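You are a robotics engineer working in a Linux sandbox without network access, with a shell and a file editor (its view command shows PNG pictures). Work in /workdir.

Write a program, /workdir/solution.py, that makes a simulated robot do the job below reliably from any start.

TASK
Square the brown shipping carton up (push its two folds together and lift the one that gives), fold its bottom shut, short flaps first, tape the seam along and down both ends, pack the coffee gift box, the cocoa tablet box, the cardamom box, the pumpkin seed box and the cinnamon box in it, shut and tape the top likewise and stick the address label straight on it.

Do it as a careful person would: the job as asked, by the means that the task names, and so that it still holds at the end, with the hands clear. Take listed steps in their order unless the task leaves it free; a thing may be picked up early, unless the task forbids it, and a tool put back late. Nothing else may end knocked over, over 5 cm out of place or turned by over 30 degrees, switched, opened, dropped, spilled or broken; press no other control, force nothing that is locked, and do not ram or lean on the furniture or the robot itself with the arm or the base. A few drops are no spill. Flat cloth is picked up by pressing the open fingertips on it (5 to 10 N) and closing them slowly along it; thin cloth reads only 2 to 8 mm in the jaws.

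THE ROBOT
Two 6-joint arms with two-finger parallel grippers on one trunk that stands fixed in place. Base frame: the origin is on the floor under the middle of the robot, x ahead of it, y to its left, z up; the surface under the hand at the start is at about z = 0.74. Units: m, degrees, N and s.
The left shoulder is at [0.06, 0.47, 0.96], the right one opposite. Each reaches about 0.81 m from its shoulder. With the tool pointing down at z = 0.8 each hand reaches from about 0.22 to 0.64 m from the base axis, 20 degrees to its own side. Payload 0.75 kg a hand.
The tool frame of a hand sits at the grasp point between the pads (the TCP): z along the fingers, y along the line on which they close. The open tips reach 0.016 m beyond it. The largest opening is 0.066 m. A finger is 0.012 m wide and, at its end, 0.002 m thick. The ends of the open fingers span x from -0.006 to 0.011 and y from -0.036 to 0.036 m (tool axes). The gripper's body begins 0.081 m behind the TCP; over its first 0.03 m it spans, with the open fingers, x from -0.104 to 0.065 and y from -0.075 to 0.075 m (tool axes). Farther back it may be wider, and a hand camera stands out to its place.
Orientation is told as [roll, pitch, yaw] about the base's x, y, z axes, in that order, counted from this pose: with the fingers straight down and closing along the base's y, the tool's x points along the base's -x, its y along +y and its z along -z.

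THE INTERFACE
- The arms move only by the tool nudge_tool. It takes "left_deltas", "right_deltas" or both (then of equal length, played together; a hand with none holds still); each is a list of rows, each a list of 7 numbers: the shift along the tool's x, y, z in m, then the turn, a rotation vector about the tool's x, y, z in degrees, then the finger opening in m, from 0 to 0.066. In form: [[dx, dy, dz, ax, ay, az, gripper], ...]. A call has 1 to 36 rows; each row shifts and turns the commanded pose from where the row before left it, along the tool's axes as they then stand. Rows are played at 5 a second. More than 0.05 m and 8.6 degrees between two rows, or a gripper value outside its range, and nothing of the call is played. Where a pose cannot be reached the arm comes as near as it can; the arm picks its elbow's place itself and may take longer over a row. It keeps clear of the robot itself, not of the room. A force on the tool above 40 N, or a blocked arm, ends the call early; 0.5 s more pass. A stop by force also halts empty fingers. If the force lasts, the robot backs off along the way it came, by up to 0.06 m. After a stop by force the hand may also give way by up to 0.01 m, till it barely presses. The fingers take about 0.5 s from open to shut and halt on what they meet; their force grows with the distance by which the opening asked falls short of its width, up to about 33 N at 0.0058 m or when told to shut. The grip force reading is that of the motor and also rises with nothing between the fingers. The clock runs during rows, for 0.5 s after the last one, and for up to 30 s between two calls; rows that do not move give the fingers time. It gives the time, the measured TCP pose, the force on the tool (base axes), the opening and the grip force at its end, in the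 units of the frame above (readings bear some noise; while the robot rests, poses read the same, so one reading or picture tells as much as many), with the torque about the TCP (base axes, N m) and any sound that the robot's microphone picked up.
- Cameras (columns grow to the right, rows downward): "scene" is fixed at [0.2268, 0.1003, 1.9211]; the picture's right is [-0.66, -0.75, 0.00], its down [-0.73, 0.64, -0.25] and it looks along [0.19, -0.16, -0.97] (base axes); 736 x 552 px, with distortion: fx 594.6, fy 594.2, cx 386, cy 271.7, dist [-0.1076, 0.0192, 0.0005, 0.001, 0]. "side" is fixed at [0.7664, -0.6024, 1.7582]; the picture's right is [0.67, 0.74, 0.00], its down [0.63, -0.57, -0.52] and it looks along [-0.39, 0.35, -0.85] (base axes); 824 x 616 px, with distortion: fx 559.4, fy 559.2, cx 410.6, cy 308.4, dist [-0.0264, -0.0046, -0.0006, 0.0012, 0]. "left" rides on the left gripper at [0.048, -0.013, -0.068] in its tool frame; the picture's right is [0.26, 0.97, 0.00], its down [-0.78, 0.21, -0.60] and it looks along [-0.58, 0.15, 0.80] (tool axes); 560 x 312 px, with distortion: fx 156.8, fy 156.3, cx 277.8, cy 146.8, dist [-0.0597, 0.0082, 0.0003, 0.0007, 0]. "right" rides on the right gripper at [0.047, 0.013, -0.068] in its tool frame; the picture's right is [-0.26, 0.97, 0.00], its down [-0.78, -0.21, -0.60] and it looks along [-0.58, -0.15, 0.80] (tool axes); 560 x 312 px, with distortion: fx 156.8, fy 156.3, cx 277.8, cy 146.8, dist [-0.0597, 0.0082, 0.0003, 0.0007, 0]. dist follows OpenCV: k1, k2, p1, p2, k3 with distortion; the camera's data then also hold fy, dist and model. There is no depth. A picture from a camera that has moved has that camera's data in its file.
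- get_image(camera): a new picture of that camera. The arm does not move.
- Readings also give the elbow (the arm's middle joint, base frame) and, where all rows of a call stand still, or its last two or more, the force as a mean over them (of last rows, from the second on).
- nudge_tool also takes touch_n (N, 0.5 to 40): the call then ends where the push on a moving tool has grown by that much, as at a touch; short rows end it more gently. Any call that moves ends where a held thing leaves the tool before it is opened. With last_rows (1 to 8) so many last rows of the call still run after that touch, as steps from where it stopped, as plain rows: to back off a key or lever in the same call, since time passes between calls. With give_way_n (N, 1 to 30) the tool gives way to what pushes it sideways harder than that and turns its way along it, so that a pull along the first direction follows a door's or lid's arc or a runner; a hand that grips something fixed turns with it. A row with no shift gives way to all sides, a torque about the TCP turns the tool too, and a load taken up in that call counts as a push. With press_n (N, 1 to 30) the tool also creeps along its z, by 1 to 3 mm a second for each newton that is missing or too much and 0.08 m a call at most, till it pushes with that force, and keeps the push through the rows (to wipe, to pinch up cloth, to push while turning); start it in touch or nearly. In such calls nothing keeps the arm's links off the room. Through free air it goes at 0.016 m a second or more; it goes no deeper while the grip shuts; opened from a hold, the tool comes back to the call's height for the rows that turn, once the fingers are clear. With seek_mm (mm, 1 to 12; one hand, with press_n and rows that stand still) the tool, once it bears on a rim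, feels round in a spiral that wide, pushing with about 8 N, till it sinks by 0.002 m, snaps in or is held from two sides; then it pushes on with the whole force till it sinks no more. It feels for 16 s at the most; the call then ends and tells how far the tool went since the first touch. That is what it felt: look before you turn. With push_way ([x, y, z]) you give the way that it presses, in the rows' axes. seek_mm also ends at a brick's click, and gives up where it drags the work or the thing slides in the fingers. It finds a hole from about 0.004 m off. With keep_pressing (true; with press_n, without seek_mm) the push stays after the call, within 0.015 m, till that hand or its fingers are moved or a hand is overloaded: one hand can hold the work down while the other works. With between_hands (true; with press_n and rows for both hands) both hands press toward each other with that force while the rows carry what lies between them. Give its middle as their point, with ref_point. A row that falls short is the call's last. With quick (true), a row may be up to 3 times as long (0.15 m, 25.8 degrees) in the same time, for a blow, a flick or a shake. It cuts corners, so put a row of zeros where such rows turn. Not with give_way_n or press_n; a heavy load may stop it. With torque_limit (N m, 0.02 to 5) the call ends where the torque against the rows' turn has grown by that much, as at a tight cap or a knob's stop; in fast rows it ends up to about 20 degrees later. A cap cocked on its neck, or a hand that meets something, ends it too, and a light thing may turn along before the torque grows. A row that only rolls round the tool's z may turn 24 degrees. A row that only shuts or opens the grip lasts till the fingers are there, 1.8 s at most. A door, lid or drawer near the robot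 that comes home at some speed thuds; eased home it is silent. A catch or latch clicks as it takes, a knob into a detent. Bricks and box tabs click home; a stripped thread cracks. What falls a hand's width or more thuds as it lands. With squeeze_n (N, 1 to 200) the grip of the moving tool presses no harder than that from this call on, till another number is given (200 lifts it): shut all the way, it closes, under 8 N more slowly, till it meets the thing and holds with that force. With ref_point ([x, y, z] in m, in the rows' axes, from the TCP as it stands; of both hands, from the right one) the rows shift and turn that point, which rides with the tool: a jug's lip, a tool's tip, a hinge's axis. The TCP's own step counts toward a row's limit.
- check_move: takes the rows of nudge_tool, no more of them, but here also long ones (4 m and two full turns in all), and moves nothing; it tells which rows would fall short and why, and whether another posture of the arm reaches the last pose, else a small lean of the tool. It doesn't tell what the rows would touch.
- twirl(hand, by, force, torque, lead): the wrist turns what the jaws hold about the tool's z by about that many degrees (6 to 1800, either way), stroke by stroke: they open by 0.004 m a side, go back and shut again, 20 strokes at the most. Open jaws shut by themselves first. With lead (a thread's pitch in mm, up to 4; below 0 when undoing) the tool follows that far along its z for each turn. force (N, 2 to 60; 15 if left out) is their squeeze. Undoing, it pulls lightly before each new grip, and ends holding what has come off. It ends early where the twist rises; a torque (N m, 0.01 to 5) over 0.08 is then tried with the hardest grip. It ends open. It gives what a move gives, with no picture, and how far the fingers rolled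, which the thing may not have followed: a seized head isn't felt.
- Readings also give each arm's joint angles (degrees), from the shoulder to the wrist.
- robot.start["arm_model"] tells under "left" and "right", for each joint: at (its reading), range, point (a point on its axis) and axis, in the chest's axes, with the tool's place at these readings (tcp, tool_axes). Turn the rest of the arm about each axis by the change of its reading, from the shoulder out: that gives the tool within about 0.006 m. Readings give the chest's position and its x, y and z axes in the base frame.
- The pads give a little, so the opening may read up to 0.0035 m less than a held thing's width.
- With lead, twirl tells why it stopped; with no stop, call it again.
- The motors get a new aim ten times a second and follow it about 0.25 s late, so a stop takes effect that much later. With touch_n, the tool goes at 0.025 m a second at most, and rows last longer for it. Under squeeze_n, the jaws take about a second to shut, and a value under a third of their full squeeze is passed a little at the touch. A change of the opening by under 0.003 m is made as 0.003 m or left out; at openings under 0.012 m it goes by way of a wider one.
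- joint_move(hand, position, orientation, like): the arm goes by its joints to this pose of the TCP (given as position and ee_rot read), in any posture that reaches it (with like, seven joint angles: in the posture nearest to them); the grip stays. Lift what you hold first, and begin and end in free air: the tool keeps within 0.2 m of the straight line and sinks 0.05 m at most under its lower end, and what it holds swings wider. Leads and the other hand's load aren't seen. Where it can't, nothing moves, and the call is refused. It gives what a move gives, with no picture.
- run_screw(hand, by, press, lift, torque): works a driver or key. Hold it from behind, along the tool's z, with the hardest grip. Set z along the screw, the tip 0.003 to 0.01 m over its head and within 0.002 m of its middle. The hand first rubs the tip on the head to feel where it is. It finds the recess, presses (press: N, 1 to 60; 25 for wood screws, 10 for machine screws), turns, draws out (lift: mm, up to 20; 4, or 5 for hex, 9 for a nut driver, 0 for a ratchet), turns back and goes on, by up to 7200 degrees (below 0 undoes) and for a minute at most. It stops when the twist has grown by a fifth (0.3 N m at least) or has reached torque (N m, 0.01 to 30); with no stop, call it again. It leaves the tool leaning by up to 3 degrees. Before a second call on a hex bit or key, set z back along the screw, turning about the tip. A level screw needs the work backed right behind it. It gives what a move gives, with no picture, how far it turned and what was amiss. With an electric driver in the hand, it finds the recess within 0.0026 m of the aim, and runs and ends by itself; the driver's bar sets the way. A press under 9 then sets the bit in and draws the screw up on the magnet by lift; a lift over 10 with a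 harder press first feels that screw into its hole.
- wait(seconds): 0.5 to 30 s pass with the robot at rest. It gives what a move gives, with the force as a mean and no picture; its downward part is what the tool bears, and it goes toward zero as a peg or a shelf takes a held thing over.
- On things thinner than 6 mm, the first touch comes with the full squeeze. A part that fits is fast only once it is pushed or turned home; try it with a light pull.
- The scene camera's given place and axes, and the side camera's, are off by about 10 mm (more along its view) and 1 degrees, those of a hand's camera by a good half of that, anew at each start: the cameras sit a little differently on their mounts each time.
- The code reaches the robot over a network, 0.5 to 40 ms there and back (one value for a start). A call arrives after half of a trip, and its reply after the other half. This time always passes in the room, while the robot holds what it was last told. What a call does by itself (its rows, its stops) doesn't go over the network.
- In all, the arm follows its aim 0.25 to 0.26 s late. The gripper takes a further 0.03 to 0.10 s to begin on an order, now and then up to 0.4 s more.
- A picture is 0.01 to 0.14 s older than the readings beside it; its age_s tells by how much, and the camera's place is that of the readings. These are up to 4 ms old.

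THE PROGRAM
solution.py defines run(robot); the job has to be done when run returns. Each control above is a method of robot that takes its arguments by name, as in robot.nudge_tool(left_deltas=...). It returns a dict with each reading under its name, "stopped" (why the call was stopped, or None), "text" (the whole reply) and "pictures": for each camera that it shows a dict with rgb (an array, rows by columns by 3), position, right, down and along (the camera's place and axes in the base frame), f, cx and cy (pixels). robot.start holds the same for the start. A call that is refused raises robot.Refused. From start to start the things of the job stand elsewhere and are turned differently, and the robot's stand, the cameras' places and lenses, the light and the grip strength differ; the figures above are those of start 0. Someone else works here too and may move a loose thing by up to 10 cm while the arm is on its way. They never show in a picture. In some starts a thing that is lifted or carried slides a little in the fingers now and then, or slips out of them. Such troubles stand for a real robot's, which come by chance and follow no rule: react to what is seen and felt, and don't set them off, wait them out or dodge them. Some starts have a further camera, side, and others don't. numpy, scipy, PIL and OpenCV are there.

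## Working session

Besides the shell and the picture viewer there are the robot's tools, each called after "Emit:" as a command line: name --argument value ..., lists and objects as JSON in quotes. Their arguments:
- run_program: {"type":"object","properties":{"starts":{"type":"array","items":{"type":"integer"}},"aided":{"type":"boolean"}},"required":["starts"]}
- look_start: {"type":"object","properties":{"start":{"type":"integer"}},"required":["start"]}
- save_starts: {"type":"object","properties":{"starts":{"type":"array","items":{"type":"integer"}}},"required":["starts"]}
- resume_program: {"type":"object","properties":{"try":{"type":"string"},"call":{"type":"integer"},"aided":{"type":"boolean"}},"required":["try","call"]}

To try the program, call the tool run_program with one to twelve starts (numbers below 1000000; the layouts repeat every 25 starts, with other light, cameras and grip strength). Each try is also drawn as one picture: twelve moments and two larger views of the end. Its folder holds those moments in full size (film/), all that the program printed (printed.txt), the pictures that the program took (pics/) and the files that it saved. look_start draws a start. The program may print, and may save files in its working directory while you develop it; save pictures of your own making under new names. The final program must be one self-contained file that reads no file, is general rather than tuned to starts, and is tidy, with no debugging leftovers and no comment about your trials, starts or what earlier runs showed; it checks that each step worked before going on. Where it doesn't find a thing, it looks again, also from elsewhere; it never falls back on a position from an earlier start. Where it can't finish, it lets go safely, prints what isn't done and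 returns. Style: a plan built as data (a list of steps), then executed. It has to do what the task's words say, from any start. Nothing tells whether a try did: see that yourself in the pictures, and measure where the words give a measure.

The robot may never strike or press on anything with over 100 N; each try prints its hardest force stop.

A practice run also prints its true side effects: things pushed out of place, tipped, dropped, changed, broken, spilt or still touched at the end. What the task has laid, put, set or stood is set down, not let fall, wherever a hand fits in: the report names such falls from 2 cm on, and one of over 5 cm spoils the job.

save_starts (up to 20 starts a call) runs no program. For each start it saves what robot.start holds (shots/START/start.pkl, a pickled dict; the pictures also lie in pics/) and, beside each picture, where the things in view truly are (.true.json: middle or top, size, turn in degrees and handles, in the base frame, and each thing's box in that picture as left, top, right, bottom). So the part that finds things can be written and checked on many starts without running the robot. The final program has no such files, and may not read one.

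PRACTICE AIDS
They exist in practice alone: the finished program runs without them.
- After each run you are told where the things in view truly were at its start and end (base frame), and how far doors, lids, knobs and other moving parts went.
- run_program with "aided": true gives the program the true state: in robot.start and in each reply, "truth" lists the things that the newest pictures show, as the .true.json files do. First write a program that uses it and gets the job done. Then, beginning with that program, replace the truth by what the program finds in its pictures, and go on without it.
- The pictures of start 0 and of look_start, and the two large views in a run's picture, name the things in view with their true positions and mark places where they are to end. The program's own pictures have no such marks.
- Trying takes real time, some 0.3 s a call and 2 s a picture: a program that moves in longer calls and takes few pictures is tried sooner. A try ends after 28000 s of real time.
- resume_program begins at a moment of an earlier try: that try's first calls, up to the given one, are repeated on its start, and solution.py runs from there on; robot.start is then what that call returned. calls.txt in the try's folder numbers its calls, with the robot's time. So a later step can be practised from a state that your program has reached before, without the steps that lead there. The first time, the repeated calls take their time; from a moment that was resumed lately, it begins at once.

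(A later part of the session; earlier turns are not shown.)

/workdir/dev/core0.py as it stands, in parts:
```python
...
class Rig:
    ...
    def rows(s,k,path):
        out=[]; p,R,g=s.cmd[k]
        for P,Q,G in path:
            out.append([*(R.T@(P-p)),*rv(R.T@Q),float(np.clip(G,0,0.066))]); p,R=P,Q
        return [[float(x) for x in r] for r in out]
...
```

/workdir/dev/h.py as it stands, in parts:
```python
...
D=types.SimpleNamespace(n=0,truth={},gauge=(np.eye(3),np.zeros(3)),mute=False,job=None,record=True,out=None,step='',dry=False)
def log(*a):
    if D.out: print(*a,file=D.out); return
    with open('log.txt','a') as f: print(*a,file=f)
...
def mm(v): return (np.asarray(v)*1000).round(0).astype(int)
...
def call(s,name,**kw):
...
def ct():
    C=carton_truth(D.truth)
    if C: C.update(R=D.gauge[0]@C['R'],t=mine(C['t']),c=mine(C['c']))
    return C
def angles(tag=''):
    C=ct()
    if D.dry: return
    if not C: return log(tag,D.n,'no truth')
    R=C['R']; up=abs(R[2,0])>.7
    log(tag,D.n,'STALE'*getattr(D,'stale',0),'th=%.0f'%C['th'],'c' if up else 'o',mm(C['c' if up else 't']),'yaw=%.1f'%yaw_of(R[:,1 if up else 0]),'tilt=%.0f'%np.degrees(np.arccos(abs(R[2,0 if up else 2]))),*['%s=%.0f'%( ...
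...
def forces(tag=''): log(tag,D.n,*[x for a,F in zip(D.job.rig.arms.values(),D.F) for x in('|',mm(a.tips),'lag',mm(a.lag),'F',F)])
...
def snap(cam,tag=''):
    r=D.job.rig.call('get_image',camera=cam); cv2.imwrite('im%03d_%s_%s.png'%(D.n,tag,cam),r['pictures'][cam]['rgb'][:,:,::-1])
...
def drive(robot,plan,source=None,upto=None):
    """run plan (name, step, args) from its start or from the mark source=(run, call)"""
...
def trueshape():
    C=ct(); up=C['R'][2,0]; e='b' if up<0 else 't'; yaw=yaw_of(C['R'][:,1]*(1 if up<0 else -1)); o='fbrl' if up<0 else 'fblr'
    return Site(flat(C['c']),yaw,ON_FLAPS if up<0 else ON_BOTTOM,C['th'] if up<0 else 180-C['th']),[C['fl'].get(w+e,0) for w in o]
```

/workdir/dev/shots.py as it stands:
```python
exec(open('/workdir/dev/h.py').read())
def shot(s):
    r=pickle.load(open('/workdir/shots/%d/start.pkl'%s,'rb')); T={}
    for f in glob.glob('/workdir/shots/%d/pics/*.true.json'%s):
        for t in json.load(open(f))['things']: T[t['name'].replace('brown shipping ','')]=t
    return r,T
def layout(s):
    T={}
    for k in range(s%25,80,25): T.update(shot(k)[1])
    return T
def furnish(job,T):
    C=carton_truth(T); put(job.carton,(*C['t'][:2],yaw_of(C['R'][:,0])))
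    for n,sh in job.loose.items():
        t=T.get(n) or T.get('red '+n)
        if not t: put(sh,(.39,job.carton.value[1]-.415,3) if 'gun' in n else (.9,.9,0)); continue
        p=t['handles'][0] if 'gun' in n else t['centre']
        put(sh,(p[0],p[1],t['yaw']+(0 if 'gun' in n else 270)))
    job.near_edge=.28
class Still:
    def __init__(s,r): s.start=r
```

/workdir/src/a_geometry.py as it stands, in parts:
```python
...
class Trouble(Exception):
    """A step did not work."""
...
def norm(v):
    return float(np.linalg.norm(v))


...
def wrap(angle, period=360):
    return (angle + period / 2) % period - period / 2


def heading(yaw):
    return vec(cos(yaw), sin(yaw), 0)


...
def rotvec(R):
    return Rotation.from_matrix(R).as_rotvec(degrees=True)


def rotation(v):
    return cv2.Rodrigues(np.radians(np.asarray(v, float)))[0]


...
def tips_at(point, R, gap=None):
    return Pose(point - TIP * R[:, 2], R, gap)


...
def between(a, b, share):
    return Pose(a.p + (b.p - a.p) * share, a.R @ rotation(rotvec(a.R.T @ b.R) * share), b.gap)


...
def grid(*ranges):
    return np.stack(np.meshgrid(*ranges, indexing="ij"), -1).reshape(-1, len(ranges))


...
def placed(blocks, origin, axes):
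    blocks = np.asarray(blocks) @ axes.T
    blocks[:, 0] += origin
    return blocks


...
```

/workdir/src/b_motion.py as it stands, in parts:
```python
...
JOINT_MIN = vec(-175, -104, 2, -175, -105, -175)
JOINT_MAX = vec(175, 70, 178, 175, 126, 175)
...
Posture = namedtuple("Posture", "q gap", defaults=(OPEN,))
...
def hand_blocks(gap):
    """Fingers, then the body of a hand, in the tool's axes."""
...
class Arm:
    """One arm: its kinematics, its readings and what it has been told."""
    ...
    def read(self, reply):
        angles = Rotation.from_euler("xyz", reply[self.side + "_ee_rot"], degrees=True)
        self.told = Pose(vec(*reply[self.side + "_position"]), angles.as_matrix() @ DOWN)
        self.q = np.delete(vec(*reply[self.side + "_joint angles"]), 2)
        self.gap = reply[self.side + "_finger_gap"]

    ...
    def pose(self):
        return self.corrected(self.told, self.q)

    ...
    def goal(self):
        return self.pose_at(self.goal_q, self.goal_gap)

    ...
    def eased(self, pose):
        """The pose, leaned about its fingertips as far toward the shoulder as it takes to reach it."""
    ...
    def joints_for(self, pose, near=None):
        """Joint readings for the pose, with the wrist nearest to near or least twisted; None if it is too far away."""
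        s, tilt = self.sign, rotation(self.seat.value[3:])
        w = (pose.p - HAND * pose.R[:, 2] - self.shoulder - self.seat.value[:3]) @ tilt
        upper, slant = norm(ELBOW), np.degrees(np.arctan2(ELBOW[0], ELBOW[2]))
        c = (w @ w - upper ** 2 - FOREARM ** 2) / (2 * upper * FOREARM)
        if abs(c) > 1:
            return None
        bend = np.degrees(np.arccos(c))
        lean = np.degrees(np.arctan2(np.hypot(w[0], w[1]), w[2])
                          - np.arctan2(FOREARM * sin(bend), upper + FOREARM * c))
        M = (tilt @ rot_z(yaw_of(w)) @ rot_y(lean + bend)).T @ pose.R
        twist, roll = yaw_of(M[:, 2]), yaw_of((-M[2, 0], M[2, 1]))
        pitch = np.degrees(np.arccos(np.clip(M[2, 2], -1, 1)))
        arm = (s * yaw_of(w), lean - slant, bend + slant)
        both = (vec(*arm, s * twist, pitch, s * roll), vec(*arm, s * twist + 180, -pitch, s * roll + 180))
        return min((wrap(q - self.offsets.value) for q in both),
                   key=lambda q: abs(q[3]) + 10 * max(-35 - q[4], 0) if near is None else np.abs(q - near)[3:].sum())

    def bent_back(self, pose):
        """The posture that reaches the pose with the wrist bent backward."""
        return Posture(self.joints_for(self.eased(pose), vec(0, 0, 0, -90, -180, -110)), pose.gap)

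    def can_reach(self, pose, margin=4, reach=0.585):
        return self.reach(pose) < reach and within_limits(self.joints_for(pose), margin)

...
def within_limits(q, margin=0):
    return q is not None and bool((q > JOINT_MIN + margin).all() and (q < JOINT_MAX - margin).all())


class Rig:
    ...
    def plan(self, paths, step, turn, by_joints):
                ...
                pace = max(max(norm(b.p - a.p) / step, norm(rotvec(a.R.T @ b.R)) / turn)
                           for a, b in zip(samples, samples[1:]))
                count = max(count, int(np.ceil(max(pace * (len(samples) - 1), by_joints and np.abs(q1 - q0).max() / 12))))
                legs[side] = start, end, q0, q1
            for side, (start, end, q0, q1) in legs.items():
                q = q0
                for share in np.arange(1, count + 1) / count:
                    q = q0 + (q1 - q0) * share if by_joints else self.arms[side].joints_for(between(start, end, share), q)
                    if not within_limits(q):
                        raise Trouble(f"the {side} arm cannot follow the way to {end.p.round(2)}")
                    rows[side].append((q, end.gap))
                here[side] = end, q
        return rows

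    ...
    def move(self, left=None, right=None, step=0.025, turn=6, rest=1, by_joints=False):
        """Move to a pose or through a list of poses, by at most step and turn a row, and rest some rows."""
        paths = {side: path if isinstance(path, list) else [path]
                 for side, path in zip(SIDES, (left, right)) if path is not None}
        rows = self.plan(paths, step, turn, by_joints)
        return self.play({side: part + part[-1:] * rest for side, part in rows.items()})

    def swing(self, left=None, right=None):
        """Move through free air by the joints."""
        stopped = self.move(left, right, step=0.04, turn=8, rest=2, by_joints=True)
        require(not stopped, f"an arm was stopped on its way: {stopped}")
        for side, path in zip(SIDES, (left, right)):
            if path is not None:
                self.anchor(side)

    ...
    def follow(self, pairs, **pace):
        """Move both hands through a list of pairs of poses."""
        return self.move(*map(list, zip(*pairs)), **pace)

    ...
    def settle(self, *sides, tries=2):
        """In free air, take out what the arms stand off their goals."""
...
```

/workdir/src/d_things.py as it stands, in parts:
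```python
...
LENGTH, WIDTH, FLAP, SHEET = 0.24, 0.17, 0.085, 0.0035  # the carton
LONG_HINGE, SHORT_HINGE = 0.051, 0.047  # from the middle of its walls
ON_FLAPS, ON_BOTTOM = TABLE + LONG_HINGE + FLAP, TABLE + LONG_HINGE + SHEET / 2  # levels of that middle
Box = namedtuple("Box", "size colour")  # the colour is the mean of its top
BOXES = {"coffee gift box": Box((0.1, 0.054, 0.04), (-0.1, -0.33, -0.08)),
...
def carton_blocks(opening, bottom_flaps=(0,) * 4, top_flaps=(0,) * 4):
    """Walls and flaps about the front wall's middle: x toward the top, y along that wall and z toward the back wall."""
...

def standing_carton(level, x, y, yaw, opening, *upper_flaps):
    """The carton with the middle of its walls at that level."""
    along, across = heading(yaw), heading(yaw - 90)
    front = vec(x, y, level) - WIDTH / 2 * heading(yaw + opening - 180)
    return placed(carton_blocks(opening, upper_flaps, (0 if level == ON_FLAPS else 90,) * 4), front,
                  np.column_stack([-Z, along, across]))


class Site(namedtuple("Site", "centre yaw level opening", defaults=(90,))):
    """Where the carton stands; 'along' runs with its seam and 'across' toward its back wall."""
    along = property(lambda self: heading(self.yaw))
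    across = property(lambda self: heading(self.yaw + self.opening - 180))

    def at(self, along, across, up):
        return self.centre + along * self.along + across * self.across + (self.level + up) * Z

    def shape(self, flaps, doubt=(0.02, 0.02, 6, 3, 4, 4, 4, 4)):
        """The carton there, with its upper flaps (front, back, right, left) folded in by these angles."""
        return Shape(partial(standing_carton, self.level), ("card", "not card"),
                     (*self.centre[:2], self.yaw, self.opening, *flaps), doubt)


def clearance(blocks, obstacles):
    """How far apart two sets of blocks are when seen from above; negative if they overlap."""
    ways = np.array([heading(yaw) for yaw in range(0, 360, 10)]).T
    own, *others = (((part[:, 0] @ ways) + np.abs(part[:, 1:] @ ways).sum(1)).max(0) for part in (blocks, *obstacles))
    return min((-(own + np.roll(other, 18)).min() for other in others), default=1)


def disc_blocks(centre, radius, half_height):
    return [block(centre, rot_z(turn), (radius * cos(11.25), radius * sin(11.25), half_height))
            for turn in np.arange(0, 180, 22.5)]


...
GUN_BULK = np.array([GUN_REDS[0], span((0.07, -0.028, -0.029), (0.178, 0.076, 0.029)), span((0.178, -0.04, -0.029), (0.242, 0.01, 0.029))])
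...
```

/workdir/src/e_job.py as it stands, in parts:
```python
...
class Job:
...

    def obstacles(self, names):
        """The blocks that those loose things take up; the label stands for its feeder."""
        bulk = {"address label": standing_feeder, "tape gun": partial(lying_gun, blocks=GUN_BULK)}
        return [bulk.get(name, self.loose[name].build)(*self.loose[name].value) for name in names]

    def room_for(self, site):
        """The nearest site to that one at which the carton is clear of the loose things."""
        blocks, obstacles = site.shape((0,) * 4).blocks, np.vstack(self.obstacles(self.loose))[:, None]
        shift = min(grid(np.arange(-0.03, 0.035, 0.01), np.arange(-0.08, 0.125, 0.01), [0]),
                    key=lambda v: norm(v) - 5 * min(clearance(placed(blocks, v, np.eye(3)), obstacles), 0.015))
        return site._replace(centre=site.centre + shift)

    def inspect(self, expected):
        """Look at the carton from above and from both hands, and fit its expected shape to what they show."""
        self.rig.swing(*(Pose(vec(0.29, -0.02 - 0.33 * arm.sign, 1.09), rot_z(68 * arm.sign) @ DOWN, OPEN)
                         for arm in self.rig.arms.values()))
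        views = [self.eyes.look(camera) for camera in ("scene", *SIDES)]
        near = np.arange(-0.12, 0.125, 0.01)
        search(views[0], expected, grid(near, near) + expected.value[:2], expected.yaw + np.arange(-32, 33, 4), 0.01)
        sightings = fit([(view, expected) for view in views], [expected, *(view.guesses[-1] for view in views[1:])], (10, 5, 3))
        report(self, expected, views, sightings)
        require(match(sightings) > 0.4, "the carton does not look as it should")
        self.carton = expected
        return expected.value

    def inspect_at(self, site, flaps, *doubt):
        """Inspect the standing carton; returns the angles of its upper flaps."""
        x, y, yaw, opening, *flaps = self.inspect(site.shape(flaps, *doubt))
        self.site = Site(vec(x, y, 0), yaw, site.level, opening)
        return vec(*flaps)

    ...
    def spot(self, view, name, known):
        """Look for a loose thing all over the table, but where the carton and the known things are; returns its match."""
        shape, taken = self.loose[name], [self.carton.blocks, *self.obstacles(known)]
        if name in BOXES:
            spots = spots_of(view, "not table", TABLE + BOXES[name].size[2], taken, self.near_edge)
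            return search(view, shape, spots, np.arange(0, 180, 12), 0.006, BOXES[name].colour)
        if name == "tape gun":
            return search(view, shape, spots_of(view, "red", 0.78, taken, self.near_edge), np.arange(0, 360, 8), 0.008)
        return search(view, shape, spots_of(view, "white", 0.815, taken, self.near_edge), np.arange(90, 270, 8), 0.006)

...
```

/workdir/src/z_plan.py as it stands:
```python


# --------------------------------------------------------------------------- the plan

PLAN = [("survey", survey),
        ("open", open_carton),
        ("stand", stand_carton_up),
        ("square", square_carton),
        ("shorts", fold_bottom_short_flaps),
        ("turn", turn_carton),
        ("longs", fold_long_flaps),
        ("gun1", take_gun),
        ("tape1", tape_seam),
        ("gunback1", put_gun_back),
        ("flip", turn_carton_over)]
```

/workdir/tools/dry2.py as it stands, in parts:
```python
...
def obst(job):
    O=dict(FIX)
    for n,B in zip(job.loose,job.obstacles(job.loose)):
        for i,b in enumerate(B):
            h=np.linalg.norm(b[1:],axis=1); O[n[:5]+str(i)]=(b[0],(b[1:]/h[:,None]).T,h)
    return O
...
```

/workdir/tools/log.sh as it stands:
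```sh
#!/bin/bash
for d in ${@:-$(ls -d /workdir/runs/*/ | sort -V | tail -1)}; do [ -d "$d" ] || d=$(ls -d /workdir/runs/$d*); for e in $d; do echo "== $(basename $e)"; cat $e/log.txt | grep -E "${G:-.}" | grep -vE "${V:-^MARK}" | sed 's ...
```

View /workdir/runs/070_start4/film.png

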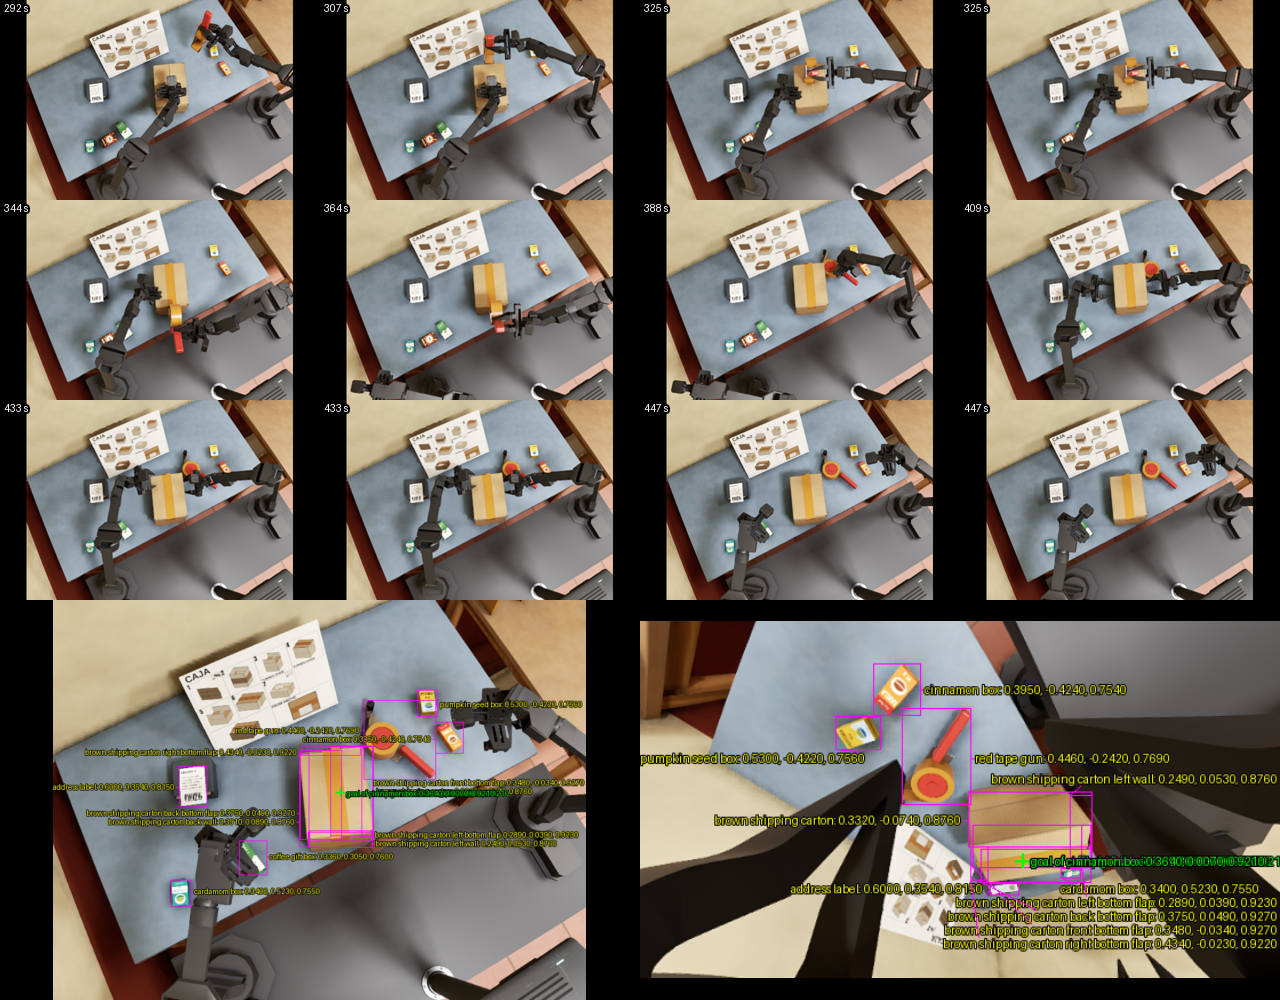

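```bash
cd /workdir && cat > solution.py <<'E'
exec(open('/workdir/dev/h.py').read())
def t(job):
    rig, start = job.rig, job.site
    first = ON_FLAPS - 0.02
    def held(roll, level, squeeze=0.004):
        site = start._replace(level=level); pitch = 35 - 77 * roll/180
        return [tips_at(site.at(0, way * (WIDTH / 2 - squeeze), 0), rotation(roll * site.across) @ aim(-way * site.across * cos(pitch) - Z * sin(pitch), x=Z), 0.06) for way in (1, -1)]
    rig.swing(*map(Arm.bent_back, rig.arms.values(), held(0, first + 0.12, -0.03)))
    rig.move(*held(0, first, -0.02)); rig.settle(); forces('free')
    M=np.array([start.along,start.across,Z])
    for ro,z,s in ((0,0,-.012),(0,0,-.006),(0,0,0),(0,0,.004),(0,.006,.004),(0,.012,.004),(0,.024,.004),(10,.05,.004),(20,.065,.004),(30,.08,.004)):
        rig.move(*held(ro, first+z,s), step=0.004, rest=2); C=ct()
        log(ro,z,s,D.n,'c',mm(M@(C['c']-start.at(0,0,0))),'up',np.degrees(-M@C['R'][:,0])[:2].round(),*[x for a,F in zip(rig.arms.values(),D.F) for x in('|',mm(M@(a.tips-C['c'])),mm(M@a.lag),(M@rotvec(a.pose.R@a.goal.R.T)).round().astype(int),(M@F).round().astype(int))])
        if z==.012: snap('side','a')
def run(robot):
    drive(robot,[('flip',t)],('069_start4',175))
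E
```

```text
(no output)
```

Emit:
resume_program --try "069_start4" --call 175 --aided true

```text
start 4: the program ran to its end; ended at 426 s after 15 calls; force stops 0; side effects: enc carton is still touched; enc carton back is still touched; picture: runs/071_start4/film.png
truly, at the start (base frame, m): coffee gift box middle [0.336, 0.305, 0.76], turned -80.0 degrees; brown shipping carton inside top [0.326, 0.098, 0.828], turned -66.0 degrees; cocoa tablet box middle [0.325, 0.413, 0.758], turned -176.0 degrees; cardamom box middle [0.34, 0.523, 0.755], turned 69.0 degrees; pumpkin seed box middle [0.53, -0.422, 0.756], turned -112.0 degrees; cinnamon box middle [0.395, -0.424, 0.754], turned -87.0 degrees; address label middle [0.6, 0.354, 0.815], turned -110.0 degrees; brown shipping carton left top flap middle [0.435, 0.185, 0.749], turned to 0.0 degrees (shut 90.0, open 0.0); brown shipping carton left wall middle [0.353, 0.148, 0.749], turned to 2.0 degrees (shut 90.0, open 0.0); brown shipping carton front top flap middle [0.453, 0.154, 0.742], turned to 0.0 degrees (shut 90.0, open 0.0); brown shipping carton left bottom flap middle [0.271, 0.112, 0.749], turned to 0.0 degrees (shut 90.0, open 0.0); brown shipping carton back bottom flap middle [0.35, -0.077, 0.752], turned to 0.0 degrees (shut 90.0, open 0.0); brown shipping carton right bottom flap middle [0.367, -0.108, 0.745], turned to -0.0 degrees (shut 90.0, open 0.0); brown shipping carton front bottom flap middle [0.281, 0.078, 0.742], turned to 0.0 degrees (shut 90.0, open 0.0); brown shipping carton back wall middle [0.436, -0.039, 0.752], turned to 178.0 degrees (shut 90.0, open 0.0); label feeder middle [0.624, 0.345, 0.777], turned -110.0 degrees
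truly, at the end (base frame, m): brown shipping carton middle [0.384, -0.108, 0.876], turned -20.0 degrees; coffee gift box middle [0.336, 0.305, 0.76], turned -80.0 degrees; brown shipping carton inside top [0.414, -0.027, 0.922], turned -20.0 degrees; cocoa tablet box middle [0.325, 0.413, 0.758], turned -176.0 degrees; cardamom box middle [0.34, 0.523, 0.755], turned 69.0 degrees; pumpkin seed box middle [0.53, -0.422, 0.756], turned -112.0 degrees; cinnamon box middle [0.395, -0.424, 0.754], turned -87.0 degrees; address label middle [0.6, 0.354, 0.815], turned -110.0 degrees; brown shipping carton front bottom flap middle [0.399, -0.068, 0.927], turned to 90.2 degrees (shut 90.0, open 0.0); brown shipping carton back bottom flap middle [0.424, 0.016, 0.928], turned to 90.2 degrees (shut 90.0, open 0.0); brown shipping carton back wall middle [0.439, 0.057, 0.878], turned to 88.0 degrees (shut 90.0, open 0.0); brown shipping carton right bottom flap middle [0.485, -0.055, 0.923], turned to 91.8 degrees (shut 90.0, open 0.0); brown shipping carton left bottom flap middle [0.338, 0.002, 0.923], turned to 91.3 degrees (shut 90.0, open 0.0); brown shipping carton front top flap middle [0.385, -0.108, 0.783], turned to -0.0 degrees (shut 90.0, open 0.0); brown shipping carton back top flap middle [0.439, 0.057, 0.784], turned to 1.3 degrees (shut 90.0, open 0.0); brown shipping carton right wall middle [0.526, -0.068, 0.877], turned to 92.0 degrees (shut 90.0, open 0.0)
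truly, parts that move: brown shipping carton left top flap turns from 90 (shut) to 0 (open) degrees: 0 at the start, 0 to 0 on the way, 0 at the end; brown shipping carton left wall turns from 90 (shut) to 0 (open) degrees: 2 at the start, 2 to 92 on the way, 92 at the end; brown shipping carton front top flap turns from 90 (shut) to 0 (open) degrees: 0 at the start, -0.1 to 1.9 on the way, -0 at the end; brown shipping carton left bottom flap turns from 90 (shut) to 0 (open) degrees: 0 at the start, 0 to 92 on the way, 91.3 at the end; brown shipping carton back bottom flap turns from 90 (shut) to 0 (open) degrees: 0 at the start, 0 to 90.3 on the way, 90.2 at the end; brown shipping carton right bottom flap turns from 90 (shut) to 0 (open) degrees: -0 at the start, -0 to 92.2 on the way, 91.8 at the end; brown shipping carton front bottom flap turns from 90 (shut) to 0 (open) degrees: 0 at the start, 0 to 90.3 on the way, 90.2 at the end; brown shipping carton back wall turns from 90 (shut) to 0 (open) degrees: 178 at the start, 88 to 178 on the way, 88 at the end
```

```bash
cd /workdir && V=xx tools/log.sh
```

```text
== 071_start4
MARK 175 flip
free 179 | [450 68 857] lag [-1 0 1] F [-1 1 -4] | [376 -129 856] lag [0 -1 0] F [-5 -4 3]
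0 0 -0.012 180 c [-2 -1 0] up [-0. 0.] | [4 99 -17] [-1 1 3] [0 0 0] [7 1 0] | [-1 -97 -21] [0 -1 -1] [0 0 0] [3 -8 3]
0 0 -0.006 181 c [-2 0 0] up [-0. 0.] | [4 95 -17] [-1 4 3] [0 0 1] [9 5 1] | [-2 -94 -22] [-1 -3 -2] [0 1 0] [4 -10 4]
0 0 0 182 c [-1 2 0] up [-0. -0.] | [1 94 -17] [-3 12 3] [-1 -1 1] [10 10 1] | [-4 -94 -27] [-2 -7 -6] [1 0 0] [3 -19 3]
0 0 0.004 183 c [-2 4 0] up [-0. 0.] | [-1 95 -19] [-5 17 2] [-1 -1 1] [7 14 2] | [-4 -94 -29] [-3 -9 -8] [2 0 0] [3 -23 3]
0 0.006 0.004 184 c [-2 4 0] up [0. -0.] | [-1 95 -18] [-5 17 -3] [-1 -1 1] [-2 11 -5] | [-4 -94 -28] [-3 -9 -13] [2 0 0] [0 -14 -8]
0 0.012 0.004 185 c [-2 4 0] up [-0. 0.] | [-1 95 -11] [-4 17 -3] [-1 -1 1] [0 11 -6] | [-4 -93 -20] [-2 -9 -12] [2 0 0] [0 -15 -7]
0 0.024 0.004 187 c [-1 4 0] up [0. -0.] | [0 94 0] [-4 17 -3] [-1 -1 1] [2 12 -7] | [-4 -94 -9] [-2 -8 -12] [2 0 0] [0 -14 -7]
10 0.05 0.004 188 c [-2 5 1] up [-0. -1.] | [-1 93 33] [-5 18 4] [-1 -1 1] [14 12 1] | [-3 -93 18] [-2 -7 -10] [2 0 0] [2 -11 -7]
20 0.065 0.004 189 c [0 8 13] up [-4. -4.] | [-3 90 36] [-6 17 4] [-1 -1 1] [14 10 0] | [-4 -95 26] [-2 -6 -5] [1 0 0] [6 -16 2]
30 0.08 0.004 190 c [1 6 1] up [-0. -1.] | [-3 88 63] [-4 13 4] [-1 0 1] [16 7 0] | [-8 -91 55] [-3 -4 -4] [1 0 -1] [2 -7 4]
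done 0s 190 th=92 c [415 -24 877] yaw=160.2 tilt=1 bb=90 fb=90 lb=91 rb=92 lag [9 11 4] [2 -5 -4]
MARK 190 end
```

```bash
cd /workdir && cat > solution.py <<'E'
exec(open('/workdir/dev/h.py').read())
def t(job):
    rig = job.rig
    for xs,tests in ((1,((35,.06,.012),(20,.06,.002),(10,.06,.002),(10,0,.002))),(-1,((35,.06,.006),(20,.06,.004),(0,.06,.004),(35,0,.006)))):
      for i,(pitch,gap,sq) in enumerate(tests):
        site=trueshape()[0]; M=np.array([site.along,site.across,Z])
        def held(up,squeeze): return [tips_at(site.at(0, way * (WIDTH / 2 - squeeze), up), aim(-way * site.across * cos(pitch) - Z * sin(pitch), x=xs*Z), gap) for way in (1, -1)]
        if i==0: rig.swing(*(Posture(a.joints_for(a.eased(P),vec(0,0,0,-90,-180,-110) if xs>0 else vec(0,0,0,90*-a.sign,60*-a.sign,-110*-a.sign)),gap) for a,P in zip(rig.arms.values(), held(.12, -0.03))))
        rig.move(*held(.01,-.02)); rig.move(*held(.01,sq),step=.005,rest=1); rig.move(*held(.05,sq),step=.008,rest=0); o=[]
        for k in range(2):
            C=ct(); o+=['c',mm(M@(C['c']-site.at(0,0,0)))]
            if k==0: rig.call('wait',seconds=2)
        log(xs,pitch,gap,sq,D.n,*o,*[x for a,F in zip(rig.arms.values(),D.F) for x in('|',mm(M@(a.tips-C['c'])),mm(M@a.lag)[1],(M@F).round().astype(int)[1])])
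        rig.move(*held(.05-max(C['c'][2]-ON_FLAPS,0),sq),step=.008); rig.move(*held(.03,-.025))
      rig.move(*held(.12,-.05))
def run(robot):
    drive(robot,[('flip',t)],('069_start4',175))
E
```

```text
(no output)
```

Emit:
resume_program --try "069_start4" --call 175 --aided true

```text
start 4: the program ran to its end; ended at 497 s after 52 calls; force stops 0; side effects: none; picture: runs/072_start4/film.png
truly, at the start (base frame, m): coffee gift box middle [0.336, 0.305, 0.76], turned -80.0 degrees; brown shipping carton inside top [0.326, 0.098, 0.828], turned -66.0 degrees; cocoa tablet box middle [0.325, 0.413, 0.758], turned -176.0 degrees; cardamom box middle [0.34, 0.523, 0.755], turned 69.0 degrees; pumpkin seed box middle [0.53, -0.422, 0.756], turned -112.0 degrees; cinnamon box middle [0.395, -0.424, 0.754], turned -87.0 degrees; address label middle [0.6, 0.354, 0.815], turned -110.0 degrees; brown shipping carton left top flap middle [0.435, 0.185, 0.749], turned to 0.0 degrees (shut 90.0, open 0.0); brown shipping carton left wall middle [0.353, 0.148, 0.749], turned to 2.0 degrees (shut 90.0, open 0.0); brown shipping carton front top flap middle [0.453, 0.154, 0.742], turned to 0.0 degrees (shut 90.0, open 0.0); brown shipping carton left bottom flap middle [0.271, 0.112, 0.749], turned to 0.0 degrees (shut 90.0, open 0.0); brown shipping carton back bottom flap middle [0.35, -0.077, 0.752], turned to 0.0 degrees (shut 90.0, open 0.0); brown shipping carton right bottom flap middle [0.367, -0.108, 0.745], turned to -0.0 degrees (shut 90.0, open 0.0); brown shipping carton front bottom flap middle [0.281, 0.078, 0.742], turned to 0.0 degrees (shut 90.0, open 0.0); brown shipping carton back wall middle [0.436, -0.039, 0.752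], turned to 178.0 degrees (shut 90.0, open 0.0); label feeder middle [0.624, 0.345, 0.777], turned -110.0 degrees
truly, at the end (base frame, m): brown shipping carton middle [0.411, -0.096, 0.876], turned -12.0 degrees; coffee gift box middle [0.336, 0.305, 0.76], turned -80.0 degrees; brown shipping carton inside top [0.43, -0.011, 0.921], turned -12.0 degrees; cocoa tablet box middle [0.325, 0.413, 0.758], turned -176.0 degrees; cardamom box middle [0.34, 0.523, 0.755], turned 69.0 degrees; pumpkin seed box middle [0.53, -0.422, 0.756], turned -112.0 degrees; cinnamon box middle [0.395, -0.424, 0.754], turned -87.0 degrees; address label middle [0.6, 0.354, 0.815], turned -110.0 degrees; brown shipping carton back bottom flap middle [0.433, 0.033, 0.927], turned to 90.0 degrees (shut 90.0, open 0.0); brown shipping carton front bottom flap middle [0.42, -0.054, 0.927], turned to 90.1 degrees (shut 90.0, open 0.0); brown shipping carton back wall middle [0.442, 0.075, 0.876], turned to 88.0 degrees (shut 90.0, open 0.0); brown shipping carton left bottom flap middle [0.35, 0.008, 0.922], turned to 91.2 degrees (shut 90.0, open 0.0); brown shipping carton right bottom flap middle [0.503, -0.029, 0.922], turned to 91.4 degrees (shut 90.0, open 0.0); brown shipping carton right wall middle [0.546, -0.036, 0.876], turned to 92.0 degrees (shut 90.0, open 0.0); brown shipping carton back top flap middle [0.442, 0.075, 0.783], turned to 0.5 degrees (shut 90.0, open 0.0); brown shipping carton left wall middle [0.308, 0.016, 0.876], turned to 92.0 degrees (shut 90.0, open 0.0)
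truly, parts that move: brown shipping carton left top flap turns from 90 (shut) to 0 (open) degrees: 0 at the start, 0 to 0 on the way, 0 at the end; brown shipping carton left wall turns from 90 (shut) to 0 (open) degrees: 2 at the start, 2 to 92 on the way, 92 at the end; brown shipping carton front top flap turns from 90 (shut) to 0 (open) degrees: 0 at the start, 0 to 1.9 on the way, 0.5 at the end; brown shipping carton left bottom flap turns from 90 (shut) to 0 (open) degrees: 0 at the start, 0 to 92 on the way, 91.2 at the end; brown shipping carton back bottom flap turns from 90 (shut) to 0 (open) degrees: 0 at the start, 0 to 90.3 on the way, 90 at the end; brown shipping carton right bottom flap turns from 90 (shut) to 0 (open) degrees: -0 at the start, -0 to 92.2 on the way, 91.4 at the end; brown shipping carton front bottom flap turns from 90 (shut) to 0 (open) degrees: 0 at the start, 0 to 90.3 on the way, 90.1 at the end; brown shipping carton back wall turns from 90 (shut) to 0 (open) degrees: 178 at the start, 88 to 178 on the way, 88 at the end
```

```bash
cd /workdir && V=xx tools/log.sh
```

```text
== 072_start4
MARK 175 flip
1 35 0.06 0.012 180 c [1 11 0] c [1 11 0] | [-10 95 38] 33 19 | [-9 -93 39] -9 -20
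1 20 0.06 0.002 186 c [-2 4 0] c [-2 4 0] | [-1 88 49] 9 5 | [-2 -87 50] 0 -5
1 10 0.06 0.002 192 c [-5 2 34] c [-5 2 34] | [5 92 7] 11 8 | [-3 -89 11] -4 -4
1 10 0 0.002 198 c [-4 3 33] c [-4 3 34] | [2 91 8] 11 5 | [0 -89 11] -3 -4
-1 35 0.06 0.006 206 c [0 5 0] c [-1 5 0] | [-1 91 41] 16 10 | [-5 -90 43] -5 -9
-1 20 0.06 0.004 212 c [-2 4 0] c [-2 4 0] | [0 90 43] 13 9 | [-4 -89 43] -3 -9
-1 0 0.06 0.004 218 c [-5 3 33] c [-5 3 33] | [6 90 10] 12 7 | [-4 -88 11] -5 -5
-1 35 0 0.006 224 c [0 3 0] c [0 4 0] | [-2 90 41] 15 9 | [-7 -90 43] -6 -10
done 1s 227 th=92 c [430 -8 876] yaw=168.1 bb=90 fb=90 lb=91 rb=91 lag [2 3 -5] [-2 1 -3]
MARK 227 end
```

```bash
cd /workdir && python - <<'E'
p='src/b_motion.py'; s=open(p).read()
a=s.index("    def bent_back"); b=s.index("    def can_reach")
s=s[:a]+s[b:]
open(p,'w').write(s)
p='src/d_things.py'; s=open(p).read()
s=s.replace('''ON_FLAPS, ON_BOTTOM = TABLE + LONG_HINGE + FLAP, TABLE + LONG_HINGE + SHEET / 2  # levels of that middle
''','''ON_FLAPS = TABLE + LONG_HINGE + FLAP  # the level of that middle, as the carton stands
ON_END = TABLE + (LENGTH + SHEET) / 2
ON_BOTTOM = TABLE + LONG_HINGE + SHEET / 2
''')
a=s.index("def standing_carton"); b=s.index("class Site")
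s=s[:a]+'''def standing_carton(level, x, y, yaw, opening, *upper_flaps):
    """The carton with the middle of its walls at that level."""
    along, across = heading(yaw), heading(yaw - 90)
    front = vec(x, y, level) - WIDTH / 2 * heading(yaw + opening - 180)
    axes = np.column_stack([-along, -Z, across] if level == ON_END else [-Z, along, across])
    return placed(carton_blocks(opening, upper_flaps, (90 if level == ON_BOTTOM else 0,) * 4), front, axes)


'''+s[b:]
open(p,'w').write(s)
E
cat > src/i_pack.py <<'E'


# --------------------------------------------------------------------------- turning over and packing

def roll_carton(job, level):
    """Press the long walls between the fingertips, which only grip end on, and roll the carton on by a quarter."""
    rig, start = job.rig, job.site
    end = job.room_for(WORK_SITE._replace(level=level))
    grip = vec(-0.02, -0.005) if level == ON_END else vec(-0.036, 0.02)  # along and up from the middle

    def held(roll, lift, squeeze=0.004):
        share, top = roll / 90, 0.97
        site = Site(start.centre + share * (end.centre - start.centre), start.yaw + share * wrap(end.yaw - start.yaw),
                    (1 - lift) * (start.level if roll < 45 else level) + lift * top)
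        turn, pitch = rotation(-roll * site.across), 9 * share
        return [tips_at(site.at(0, way * (WIDTH / 2 - squeeze), 0) + turn @ (grip[0] * site.along + grip[1] * Z),
                        turn @ aim(-way * site.across * cos(pitch) + site.along * sin(pitch), x=site.along), 0.05)
                for way in (1, -1)]

    rig.swing(*held(0, 1, -0.03))
    rig.move(*held(0, 0, -0.02))
    rig.settle()
    rig.move(*held(0, 0), step=0.004, rest=2)
    forces('squeezed'); angles()
    rig.follow([held(roll, lift) for roll, lift in ((0, 0.3), (8, 0.7), (20, 1), (35, 1))], step=0.012, turn=5)
    forces('rolled'); angles()
    rig.follow([held(roll, lift) for roll, lift in ((50, 1), (70, 1), (82, 0.7), (90, 0.25))], step=0.012, turn=5)
    forces('rolled'); angles()
    rig.move(*held(90, 0), step=0.005)
    forces('down'); angles()
    rig.move(*held(90, 0, -0.025), step=0.008)
    rig.move(*held(90, 1, -0.04))
    job.inspect_at(end, (90 if level == ON_END else 0,) * 4, (0.02, 0.02, 6, 0, 4, 4, 4, 4))
E
sed -i 's/("flip", turn_carton_over)\]/("flip1", roll_carton, ON_END),\n        ("flip2", roll_carton, ON_BOTTOM)]/' src/z_plan.py
python tools/dry2.py flip1,flip2 0 4 5 7 11 13 24 22
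cat > solution.py <<'E'
exec(open('/workdir/dev/h.py').read())
def run(robot):
    drive(robot,PLAN[10:],('069_start4',175))
E
```

```text
0 flip2 the right arm cannot follow the way to [ 0.35 -0.14  0.83] [1375, 411]
4 flip2 the right arm cannot follow the way to [ 0.35 -0.14  0.83] [1375, 411]
5 flip2 the right arm cannot follow the way to [ 0.35 -0.14  0.83] [1375, 411]
7 flip2 the right arm cannot follow the way to [ 0.35 -0.14  0.83] [1375, 411]
11 flip2 the right arm cannot follow the way to [ 0.35 -0.1   0.83] [1375, 411]
13 flip2 the right arm cannot follow the way to [ 0.35 -0.14  0.83] [1375, 411]
24 flip2 the right arm cannot follow the way to [ 0.35 -0.13  0.83] [1375, 411]
22 flip2 the right arm cannot follow the way to [ 0.35 -0.14  0.83] [1375, 411]
flip1    l obst     -19 start 13 1365 rail-addre0 | rig.move(*held(0, 0, -0.02))
```

```bash
cd /workdir && cat > tmp/f.py <<'E'
exec(open('/workdir/dev/shots.py').read())
A={k:Arm(k) for k in SIDES}
for c,yaw in ((vec(.42,-.03,0),157),(vec(.42,.01,0),157),(vec(.44,0,0),157),(vec(.42,-.03,0),165),(vec(.42,-.03,0),175)):
  for k,way in zip(SIDES,(1,-1)):
    a=A[k]; o=[]
    for roll,level in ((0,.862),(0,.97),(45,.97),(90,.97),(90,.793)):
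        site=Site(c,yaw,level); turn=rotation(-roll*site.across); pitch=roll/10
        P=tips_at(site.at(0,way*.081,0)+turn@(-.036*site.along+.02*Z),turn@aim(-way*site.across*cos(pitch)+site.along*sin(pitch),x=site.along),.05)
        q=a.joints_for(P,q if o else None); o.append(q.round().astype(int))
    print(c[:2],yaw,k,*o)
E
python tmp/f.py
```

```text
[ 0.42 -0.03] 157 left [ 25  67  52  91  88 -28] [ 25  54  54  91  88 -19] [ 25  49  59  87  90 -63] [  26   38   75   83   84 -113] [  26   58   74   85   82 -132]
[ 0.42 -0.03] 157 right [ 29  36 126 140  76 -79] [ 29  16 128 136  62 -66] [  31   10  129  130   56 -104] [  38    4  132  137   45 -151] [  38   38  131  150   72 -175]
[0.42 0.01] 157 left [ 22  63  60  89  91 -33] [ 22  51  62  89  91 -22] [ 22  45  66  85  93 -66] [  22   35   81   81   87 -116] [  22   56   80   83   84 -136]
[0.42 0.01] 157 right [ 35  37 122 146  72 -78] [ 35  18 123 141  58 -67] [  37   13  124  136   52 -106] [  44    8  127  143   41 -154] [  44   40  126  155   68 -174]
[0.44 0.  ] 157 left [ 22  68  48  89  91 -26] [ 22  56  51  90  91 -17] [ 22  50  56  86  93 -61] [  22   39   73   81   88 -112] [  22   59   72   83   85 -131]
[0.44 0.  ] 157 right [ 32  38 119 142  72 -76] [ 32  20 121 137  59 -65] [  33   14  121  132   53 -103] [  40    9  125  138   42 -151] [  40   40  124  151   67 -172]
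[ 0.42 -0.03] 165 left [ 25  58  70  96  82 -39] [ 25  45  72  95  81 -28] [ 26  40  76  90  82 -70] [  27   31   88   88   75 -118] [  27   53   87   93   76 -140]
[ 0.42 -0.03] 165 right [ 24  38 119 127  76 -72] [ 24  20 121 122  66 -58] [ 26  14 122 117  62 -96] [  31    7  128  120   52 -141] [  31   39  127  134   71 -170]
[ 0.42 -0.03] 175 left [ 26  50  88 106  76 -50] [ 26  37  89 103  73 -38] [ 27  31  92  98  73 -79] [  29   23  102   97   65 -125] [  29   48  101  106   70 -149]
[ 0.42 -0.03] 175 right [ 21  42 108 113  77 -63] [ 21  26 109 109  72 -48] [ 22  20 111 104  70 -88] [  25   13  119  104   62 -133] [  25   42  118  116   71 -162]
```

```bash
cd /workdir && python - <<'E'
p='src/b_motion.py'; s=open(p).read()
s=s.replace('''    def can_reach(self''','''    def ways_along(self, path):
        """With the wrist bent either way: how far the joints keep off their limits along the poses, and the first posture."""
        path = [self.eased(pose) for pose in path]
        q = self.joints_for(path[0])
        for angles in ([q], [self.joints_for(path[0], wrap(q + (0, 0, 0, 180, -2 * q[4], 180)))]):
            for pose in path[1:]:
                angles.append(angles[-1] + wrap(self.joints_for(pose, angles[-1]) - angles[-1]))
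            yield np.minimum(angles - JOINT_MIN, JOINT_MAX - angles)[:, 3:].min(), Posture(tuple(angles[0]), path[0].gap)

    def start_of(self, path):
        return max(self.ways_along(path))[1]

    def can_reach(self''')
s=s.replace("self.joints_for(between(start, end, share), q)","self.joints_for(between(start, end, share), q)")
s=s.replace('''key=lambda q: abs(q[3]) + 10 * max(-35 - q[4], 0) if near is None else np.abs(q - near)[3:].sum())''','''key=lambda q: abs(q[3]) + 10 * max(-35 - q[4], 0) if near is None else np.abs(wrap(q - near))[3:].sum())''')
s=s.replace('''                    if not within_limits(q):
                        raise Trouble(f"the {side} arm cannot follow''','''                    if not within_limits(q) or rows[side] and np.abs(q - rows[side][-1][0]).max() > 90:
                        raise Trouble(f"the {side} arm cannot follow''')
open(p,'w').write(s)
p='src/i_pack.py'; s=open(p).read()
s=s.replace("    rig.swing(*held(0, 1, -0.03))\n","    rig.swing(*map(Arm.start_of, rig.arms.values(), zip(held(0, 1, -0.03), held(0, 0), held(45, 1), held(90, 1), held(90, 0))))\n")
s=s.replace("end = job.room_for(WORK_SITE._replace(level=level))","end = job.room_for(Site(vec(0.4, -0.025, 0), 162, level) if level == ON_END else WORK_SITE._replace(level=level))")
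s=s.replace("vec(-0.02, -0.005) if","vec(-0.025, 0.012) if").replace("vec(-0.036, 0.02)","vec(-0.036, 0.025)")
open(p,'w').write(s)
E
python tools/dry2.py flip1,flip2 0 4 5 7 11 13 24 22
```

```text
flip1    l obst      -2 start 13 1379 rail-addre0 | rig.move(*held(0, 0), step=0.004, rest=2)
flip2    l obst     -27 start 13 1387 cam-addre0 | rig.move(*held(90, 0, -0.025), step=0.008)
flip2    r obst       1 start 11 1387 cam-tape 0 | rig.move(*held(90, 0, -0.025), step=0.008)
```

```bash
cd /workdir && python - <<'E'
p='src/d_things.py'; s=open(p).read()
a=s.index("def clearance"); b=s.index("def disc_blocks")
s=s[:a]+'''def clearance(blocks, obstacles, shifts=np.zeros((1, 3))):
    """For each shift of the blocks, how far they keep from the obstacles that stand as high; negative if they overlap."""
    ways = np.array([heading(yaw) for yaw in range(0, 360, 10)] + [-Z]).T
    own, other = (way * part[:, 0] @ ways + np.abs(part[:, 1:] @ ways).sum(1) for way, part in ((1, blocks), (-1, obstacles)))
    return -(own[:, None] + other + (shifts @ ways)[:, None, None]).min(3).max((1, 2))


'''+s[b:]
open(p,'w').write(s)
p='src/e_job.py'; s=open(p).read()
a=s.index("    def obstacles"); b=s.index("    def inspect(")
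s=s[:a]+'''    def obstacles(self, names):
        """The blocks that those loose things take up; the label stands for its feeder."""
        bulk = {"address label": standing_feeder, "tape gun": partial(lying_gun, blocks=GUN_BULK)}
        return np.vstack([np.zeros((0, 4, 3))] + [bulk.get(name, self.loose[name].build)(*self.loose[name].value) for name in names])

    def room_for(self, site, *hands):
        """The nearest site to that one at which the carton, and hands in those poses, are clear of the loose things."""
        blocks = np.vstack([site.shape((0,) * 4).blocks] + [placed(hand_blocks(pose.gap), pose.p, pose.R) for pose in hands])
        shifts = grid(np.arange(-0.03, 0.035, 0.01), np.arange(-0.08, 0.125, 0.01), [0])
        room = clearance(blocks, self.obstacles(self.loose), shifts)
        return site._replace(centre=site.centre + shifts[np.argmin(np.linalg.norm(shifts, axis=1) - 5 * np.minimum(room, 0.015))])

'''+s[b:]
s=s.replace("[self.carton.blocks, *self.obstacles(known)]","[self.carton.blocks, self.obstacles(known)]")
open(p,'w').write(s)
p='src/i_pack.py'; s=open(p).read()
a=s.index("def roll_carton"); b=s.index("    rig.swing(*map(Arm")
s=s[:a]+'''def on_long_walls(site, grip, roll, squeeze):
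    """Open fingertips on both long walls, at grip (along, up) from their middle before the carton was rolled by that angle."""
    turn, pitch = rotation(-roll * site.across), roll / 10  # the fingertips hold only end on
    return [tips_at(site.at(0, way * (WIDTH / 2 - squeeze), 0) + turn @ (grip[0] * site.along + grip[1] * Z),
                    turn @ aim(-way * site.across * cos(pitch) + site.along * sin(pitch), x=site.along), 0.05)
            for way in (1, -1)]


def roll_carton(job, site, grip):
    """Press the carton between both hands, and roll it a quarter turn to stand at that site."""
    rig, start, end = job.rig, job.site, job.room_for(site, *on_long_walls(site, grip, 90, -0.015))

    def held(roll, lift, squeeze=0.004):
        share, level = roll / 90, (start if roll < 45 else end).level
        site = Site(start.centre + share * (end.centre - start.centre), start.yaw + share * wrap(end.yaw - start.yaw),
                    level + lift * (0.97 - level))
        return on_long_walls(site, grip, roll, squeeze)

'''+s[b:]
s=s.replace("(90 if level == ON_END","(90 if end.level == ON_END")
open(p,'w').write(s)
p='src/z_plan.py'; s=open(p).read()
s=s.replace('roll_carton, ON_END)','roll_carton, Site(vec(0.4, -0.025, 0), 162, ON_END), (-0.025, 0.012))').replace('roll_carton, ON_BOTTOM)','roll_carton, WORK_SITE._replace(level=ON_BOTTOM), (-0.036, 0.025))')
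open(p,'w').write(s)
p='tools/dry2.py'; s=open(p).read()
s=s.replace("for n,B in zip(job.loose,job.obstacles(job.loose)):","for n,B in ((n,job.obstacles([n])) for n in job.loose):")
open(p,'w').write(s)
E
python tools/dry2.py flip1,flip2 0 4 5 7 11 13 24 22
```

```text
flip1    l obst      -2 start 13 1382 rail-addre0 | rig.move(*held(0, 0), step=0.004, rest=2)
flip2    l obst      -9 start 13 1390 cam-addre0 | rig.move(*held(90, 0, -0.025), step=0.008)
```

Emit:
resume_program --try "069_start4" --call 175 --aided true

```text
start 4: the program ran to its end; ended at 462 s after 27 calls; force stops 0; side effects: none; picture: runs/073_start4/film.png
truly, at the start (base frame, m): coffee gift box middle [0.336, 0.305, 0.76], turned -80.0 degrees; brown shipping carton inside top [0.326, 0.098, 0.828], turned -66.0 degrees; cocoa tablet box middle [0.325, 0.413, 0.758], turned -176.0 degrees; cardamom box middle [0.34, 0.523, 0.755], turned 69.0 degrees; pumpkin seed box middle [0.53, -0.422, 0.756], turned -112.0 degrees; cinnamon box middle [0.395, -0.424, 0.754], turned -87.0 degrees; address label middle [0.6, 0.354, 0.815], turned -110.0 degrees; brown shipping carton left top flap middle [0.435, 0.185, 0.749], turned to 0.0 degrees (shut 90.0, open 0.0); brown shipping carton left wall middle [0.353, 0.148, 0.749], turned to 2.0 degrees (shut 90.0, open 0.0); brown shipping carton front top flap middle [0.453, 0.154, 0.742], turned to 0.0 degrees (shut 90.0, open 0.0); brown shipping carton left bottom flap middle [0.271, 0.112, 0.749], turned to 0.0 degrees (shut 90.0, open 0.0); brown shipping carton back bottom flap middle [0.35, -0.077, 0.752], turned to 0.0 degrees (shut 90.0, open 0.0); brown shipping carton right bottom flap middle [0.367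, -0.108, 0.745], turned to -0.0 degrees (shut 90.0, open 0.0); brown shipping carton front bottom flap middle [0.281, 0.078, 0.742], turned to 0.0 degrees (shut 90.0, open 0.0); brown shipping carton back wall middle [0.436, -0.039, 0.752], turned to 178.0 degrees (shut 90.0, open 0.0); label feeder middle [0.624, 0.345, 0.777], turned -110.0 degrees
truly, at the end (base frame, m): brown shipping carton middle [0.356, -0.089, 0.792], turned 158.0 degrees; coffee gift box middle [0.336, 0.305, 0.76], turned -80.0 degrees; brown shipping carton inside top [0.389, -0.008, 0.748], turned 158.0 degrees; cocoa tablet box middle [0.325, 0.413, 0.758], turned -176.0 degrees; cardamom box middle [0.34, 0.523, 0.755], turned 69.0 degrees; pumpkin seed box middle [0.53, -0.422, 0.756], turned -112.0 degrees; cinnamon box middle [0.395, -0.424, 0.754], turned -87.0 degrees; address label middle [0.6, 0.354, 0.815], turned -110.0 degrees; brown shipping carton front top flap middle [0.356, -0.088, 0.886], turned to 0.8 degrees (shut 90.0, open 0.0); brown shipping carton right top flap middle [0.28, 0.036, 0.882], turned to 0.8 degrees (shut 90.0, open 0.0); brown shipping carton back top flap middle [0.427, 0.069, 0.886], turned to 1.3 degrees (shut 90.0, open 0.0); red tape gun middle [0.446, -0.242, 0.769], turned 18.0 degrees; brown shipping carton right wall middle [0.279, 0.037, 0.792], turned to 92.0 degrees (shut 90.0, open 0.0); brown shipping carton back wall middle [0.427, 0.07, 0.792], turned to 88.0 degrees (shut 90.0, open 0.0); brown shipping carton left top flap middle [0.504, -0.055, 0.882], turned to 1.2 degrees (shut 90.0, open 0.0)
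truly, parts that move: brown shipping carton left top flap turns from 90 (shut) to 0 (open) degrees: 0 at the start, 0 to 1.2 on the way, 1.2 at the end; brown shipping carton left wall turns from 90 (shut) to 0 (open) degrees: 2 at the start, 2 to 92 on the way, 92 at the end; brown shipping carton front top flap turns from 90 (shut) to 0 (open) degrees: 0 at the start, -0.5 to 1.9 on the way, 0.8 at the end; brown shipping carton left bottom flap turns from 90 (shut) to 0 (open) degrees: 0 at the start, 0 to 92 on the way, 89.9 at the end; brown shipping carton back bottom flap turns from 90 (shut) to 0 (open) degrees: 0 at the start, 0 to 90.3 on the way, 90.2 at the end; brown shipping carton right bottom flap turns from 90 (shut) to 0 (open) degrees: -0 at the start, -0 to 92.2 on the way, 89.9 at the end; brown shipping carton front bottom flap turns from 90 (shut) to 0 (open) degrees: 0 at the start, 0 to 90.3 on the way, 90.2 at the end; brown shipping carton back wall turns from 90 (shut) to 0 (open) degrees: 178 at the start, 88 to 178 on the way, 88 at the end
```

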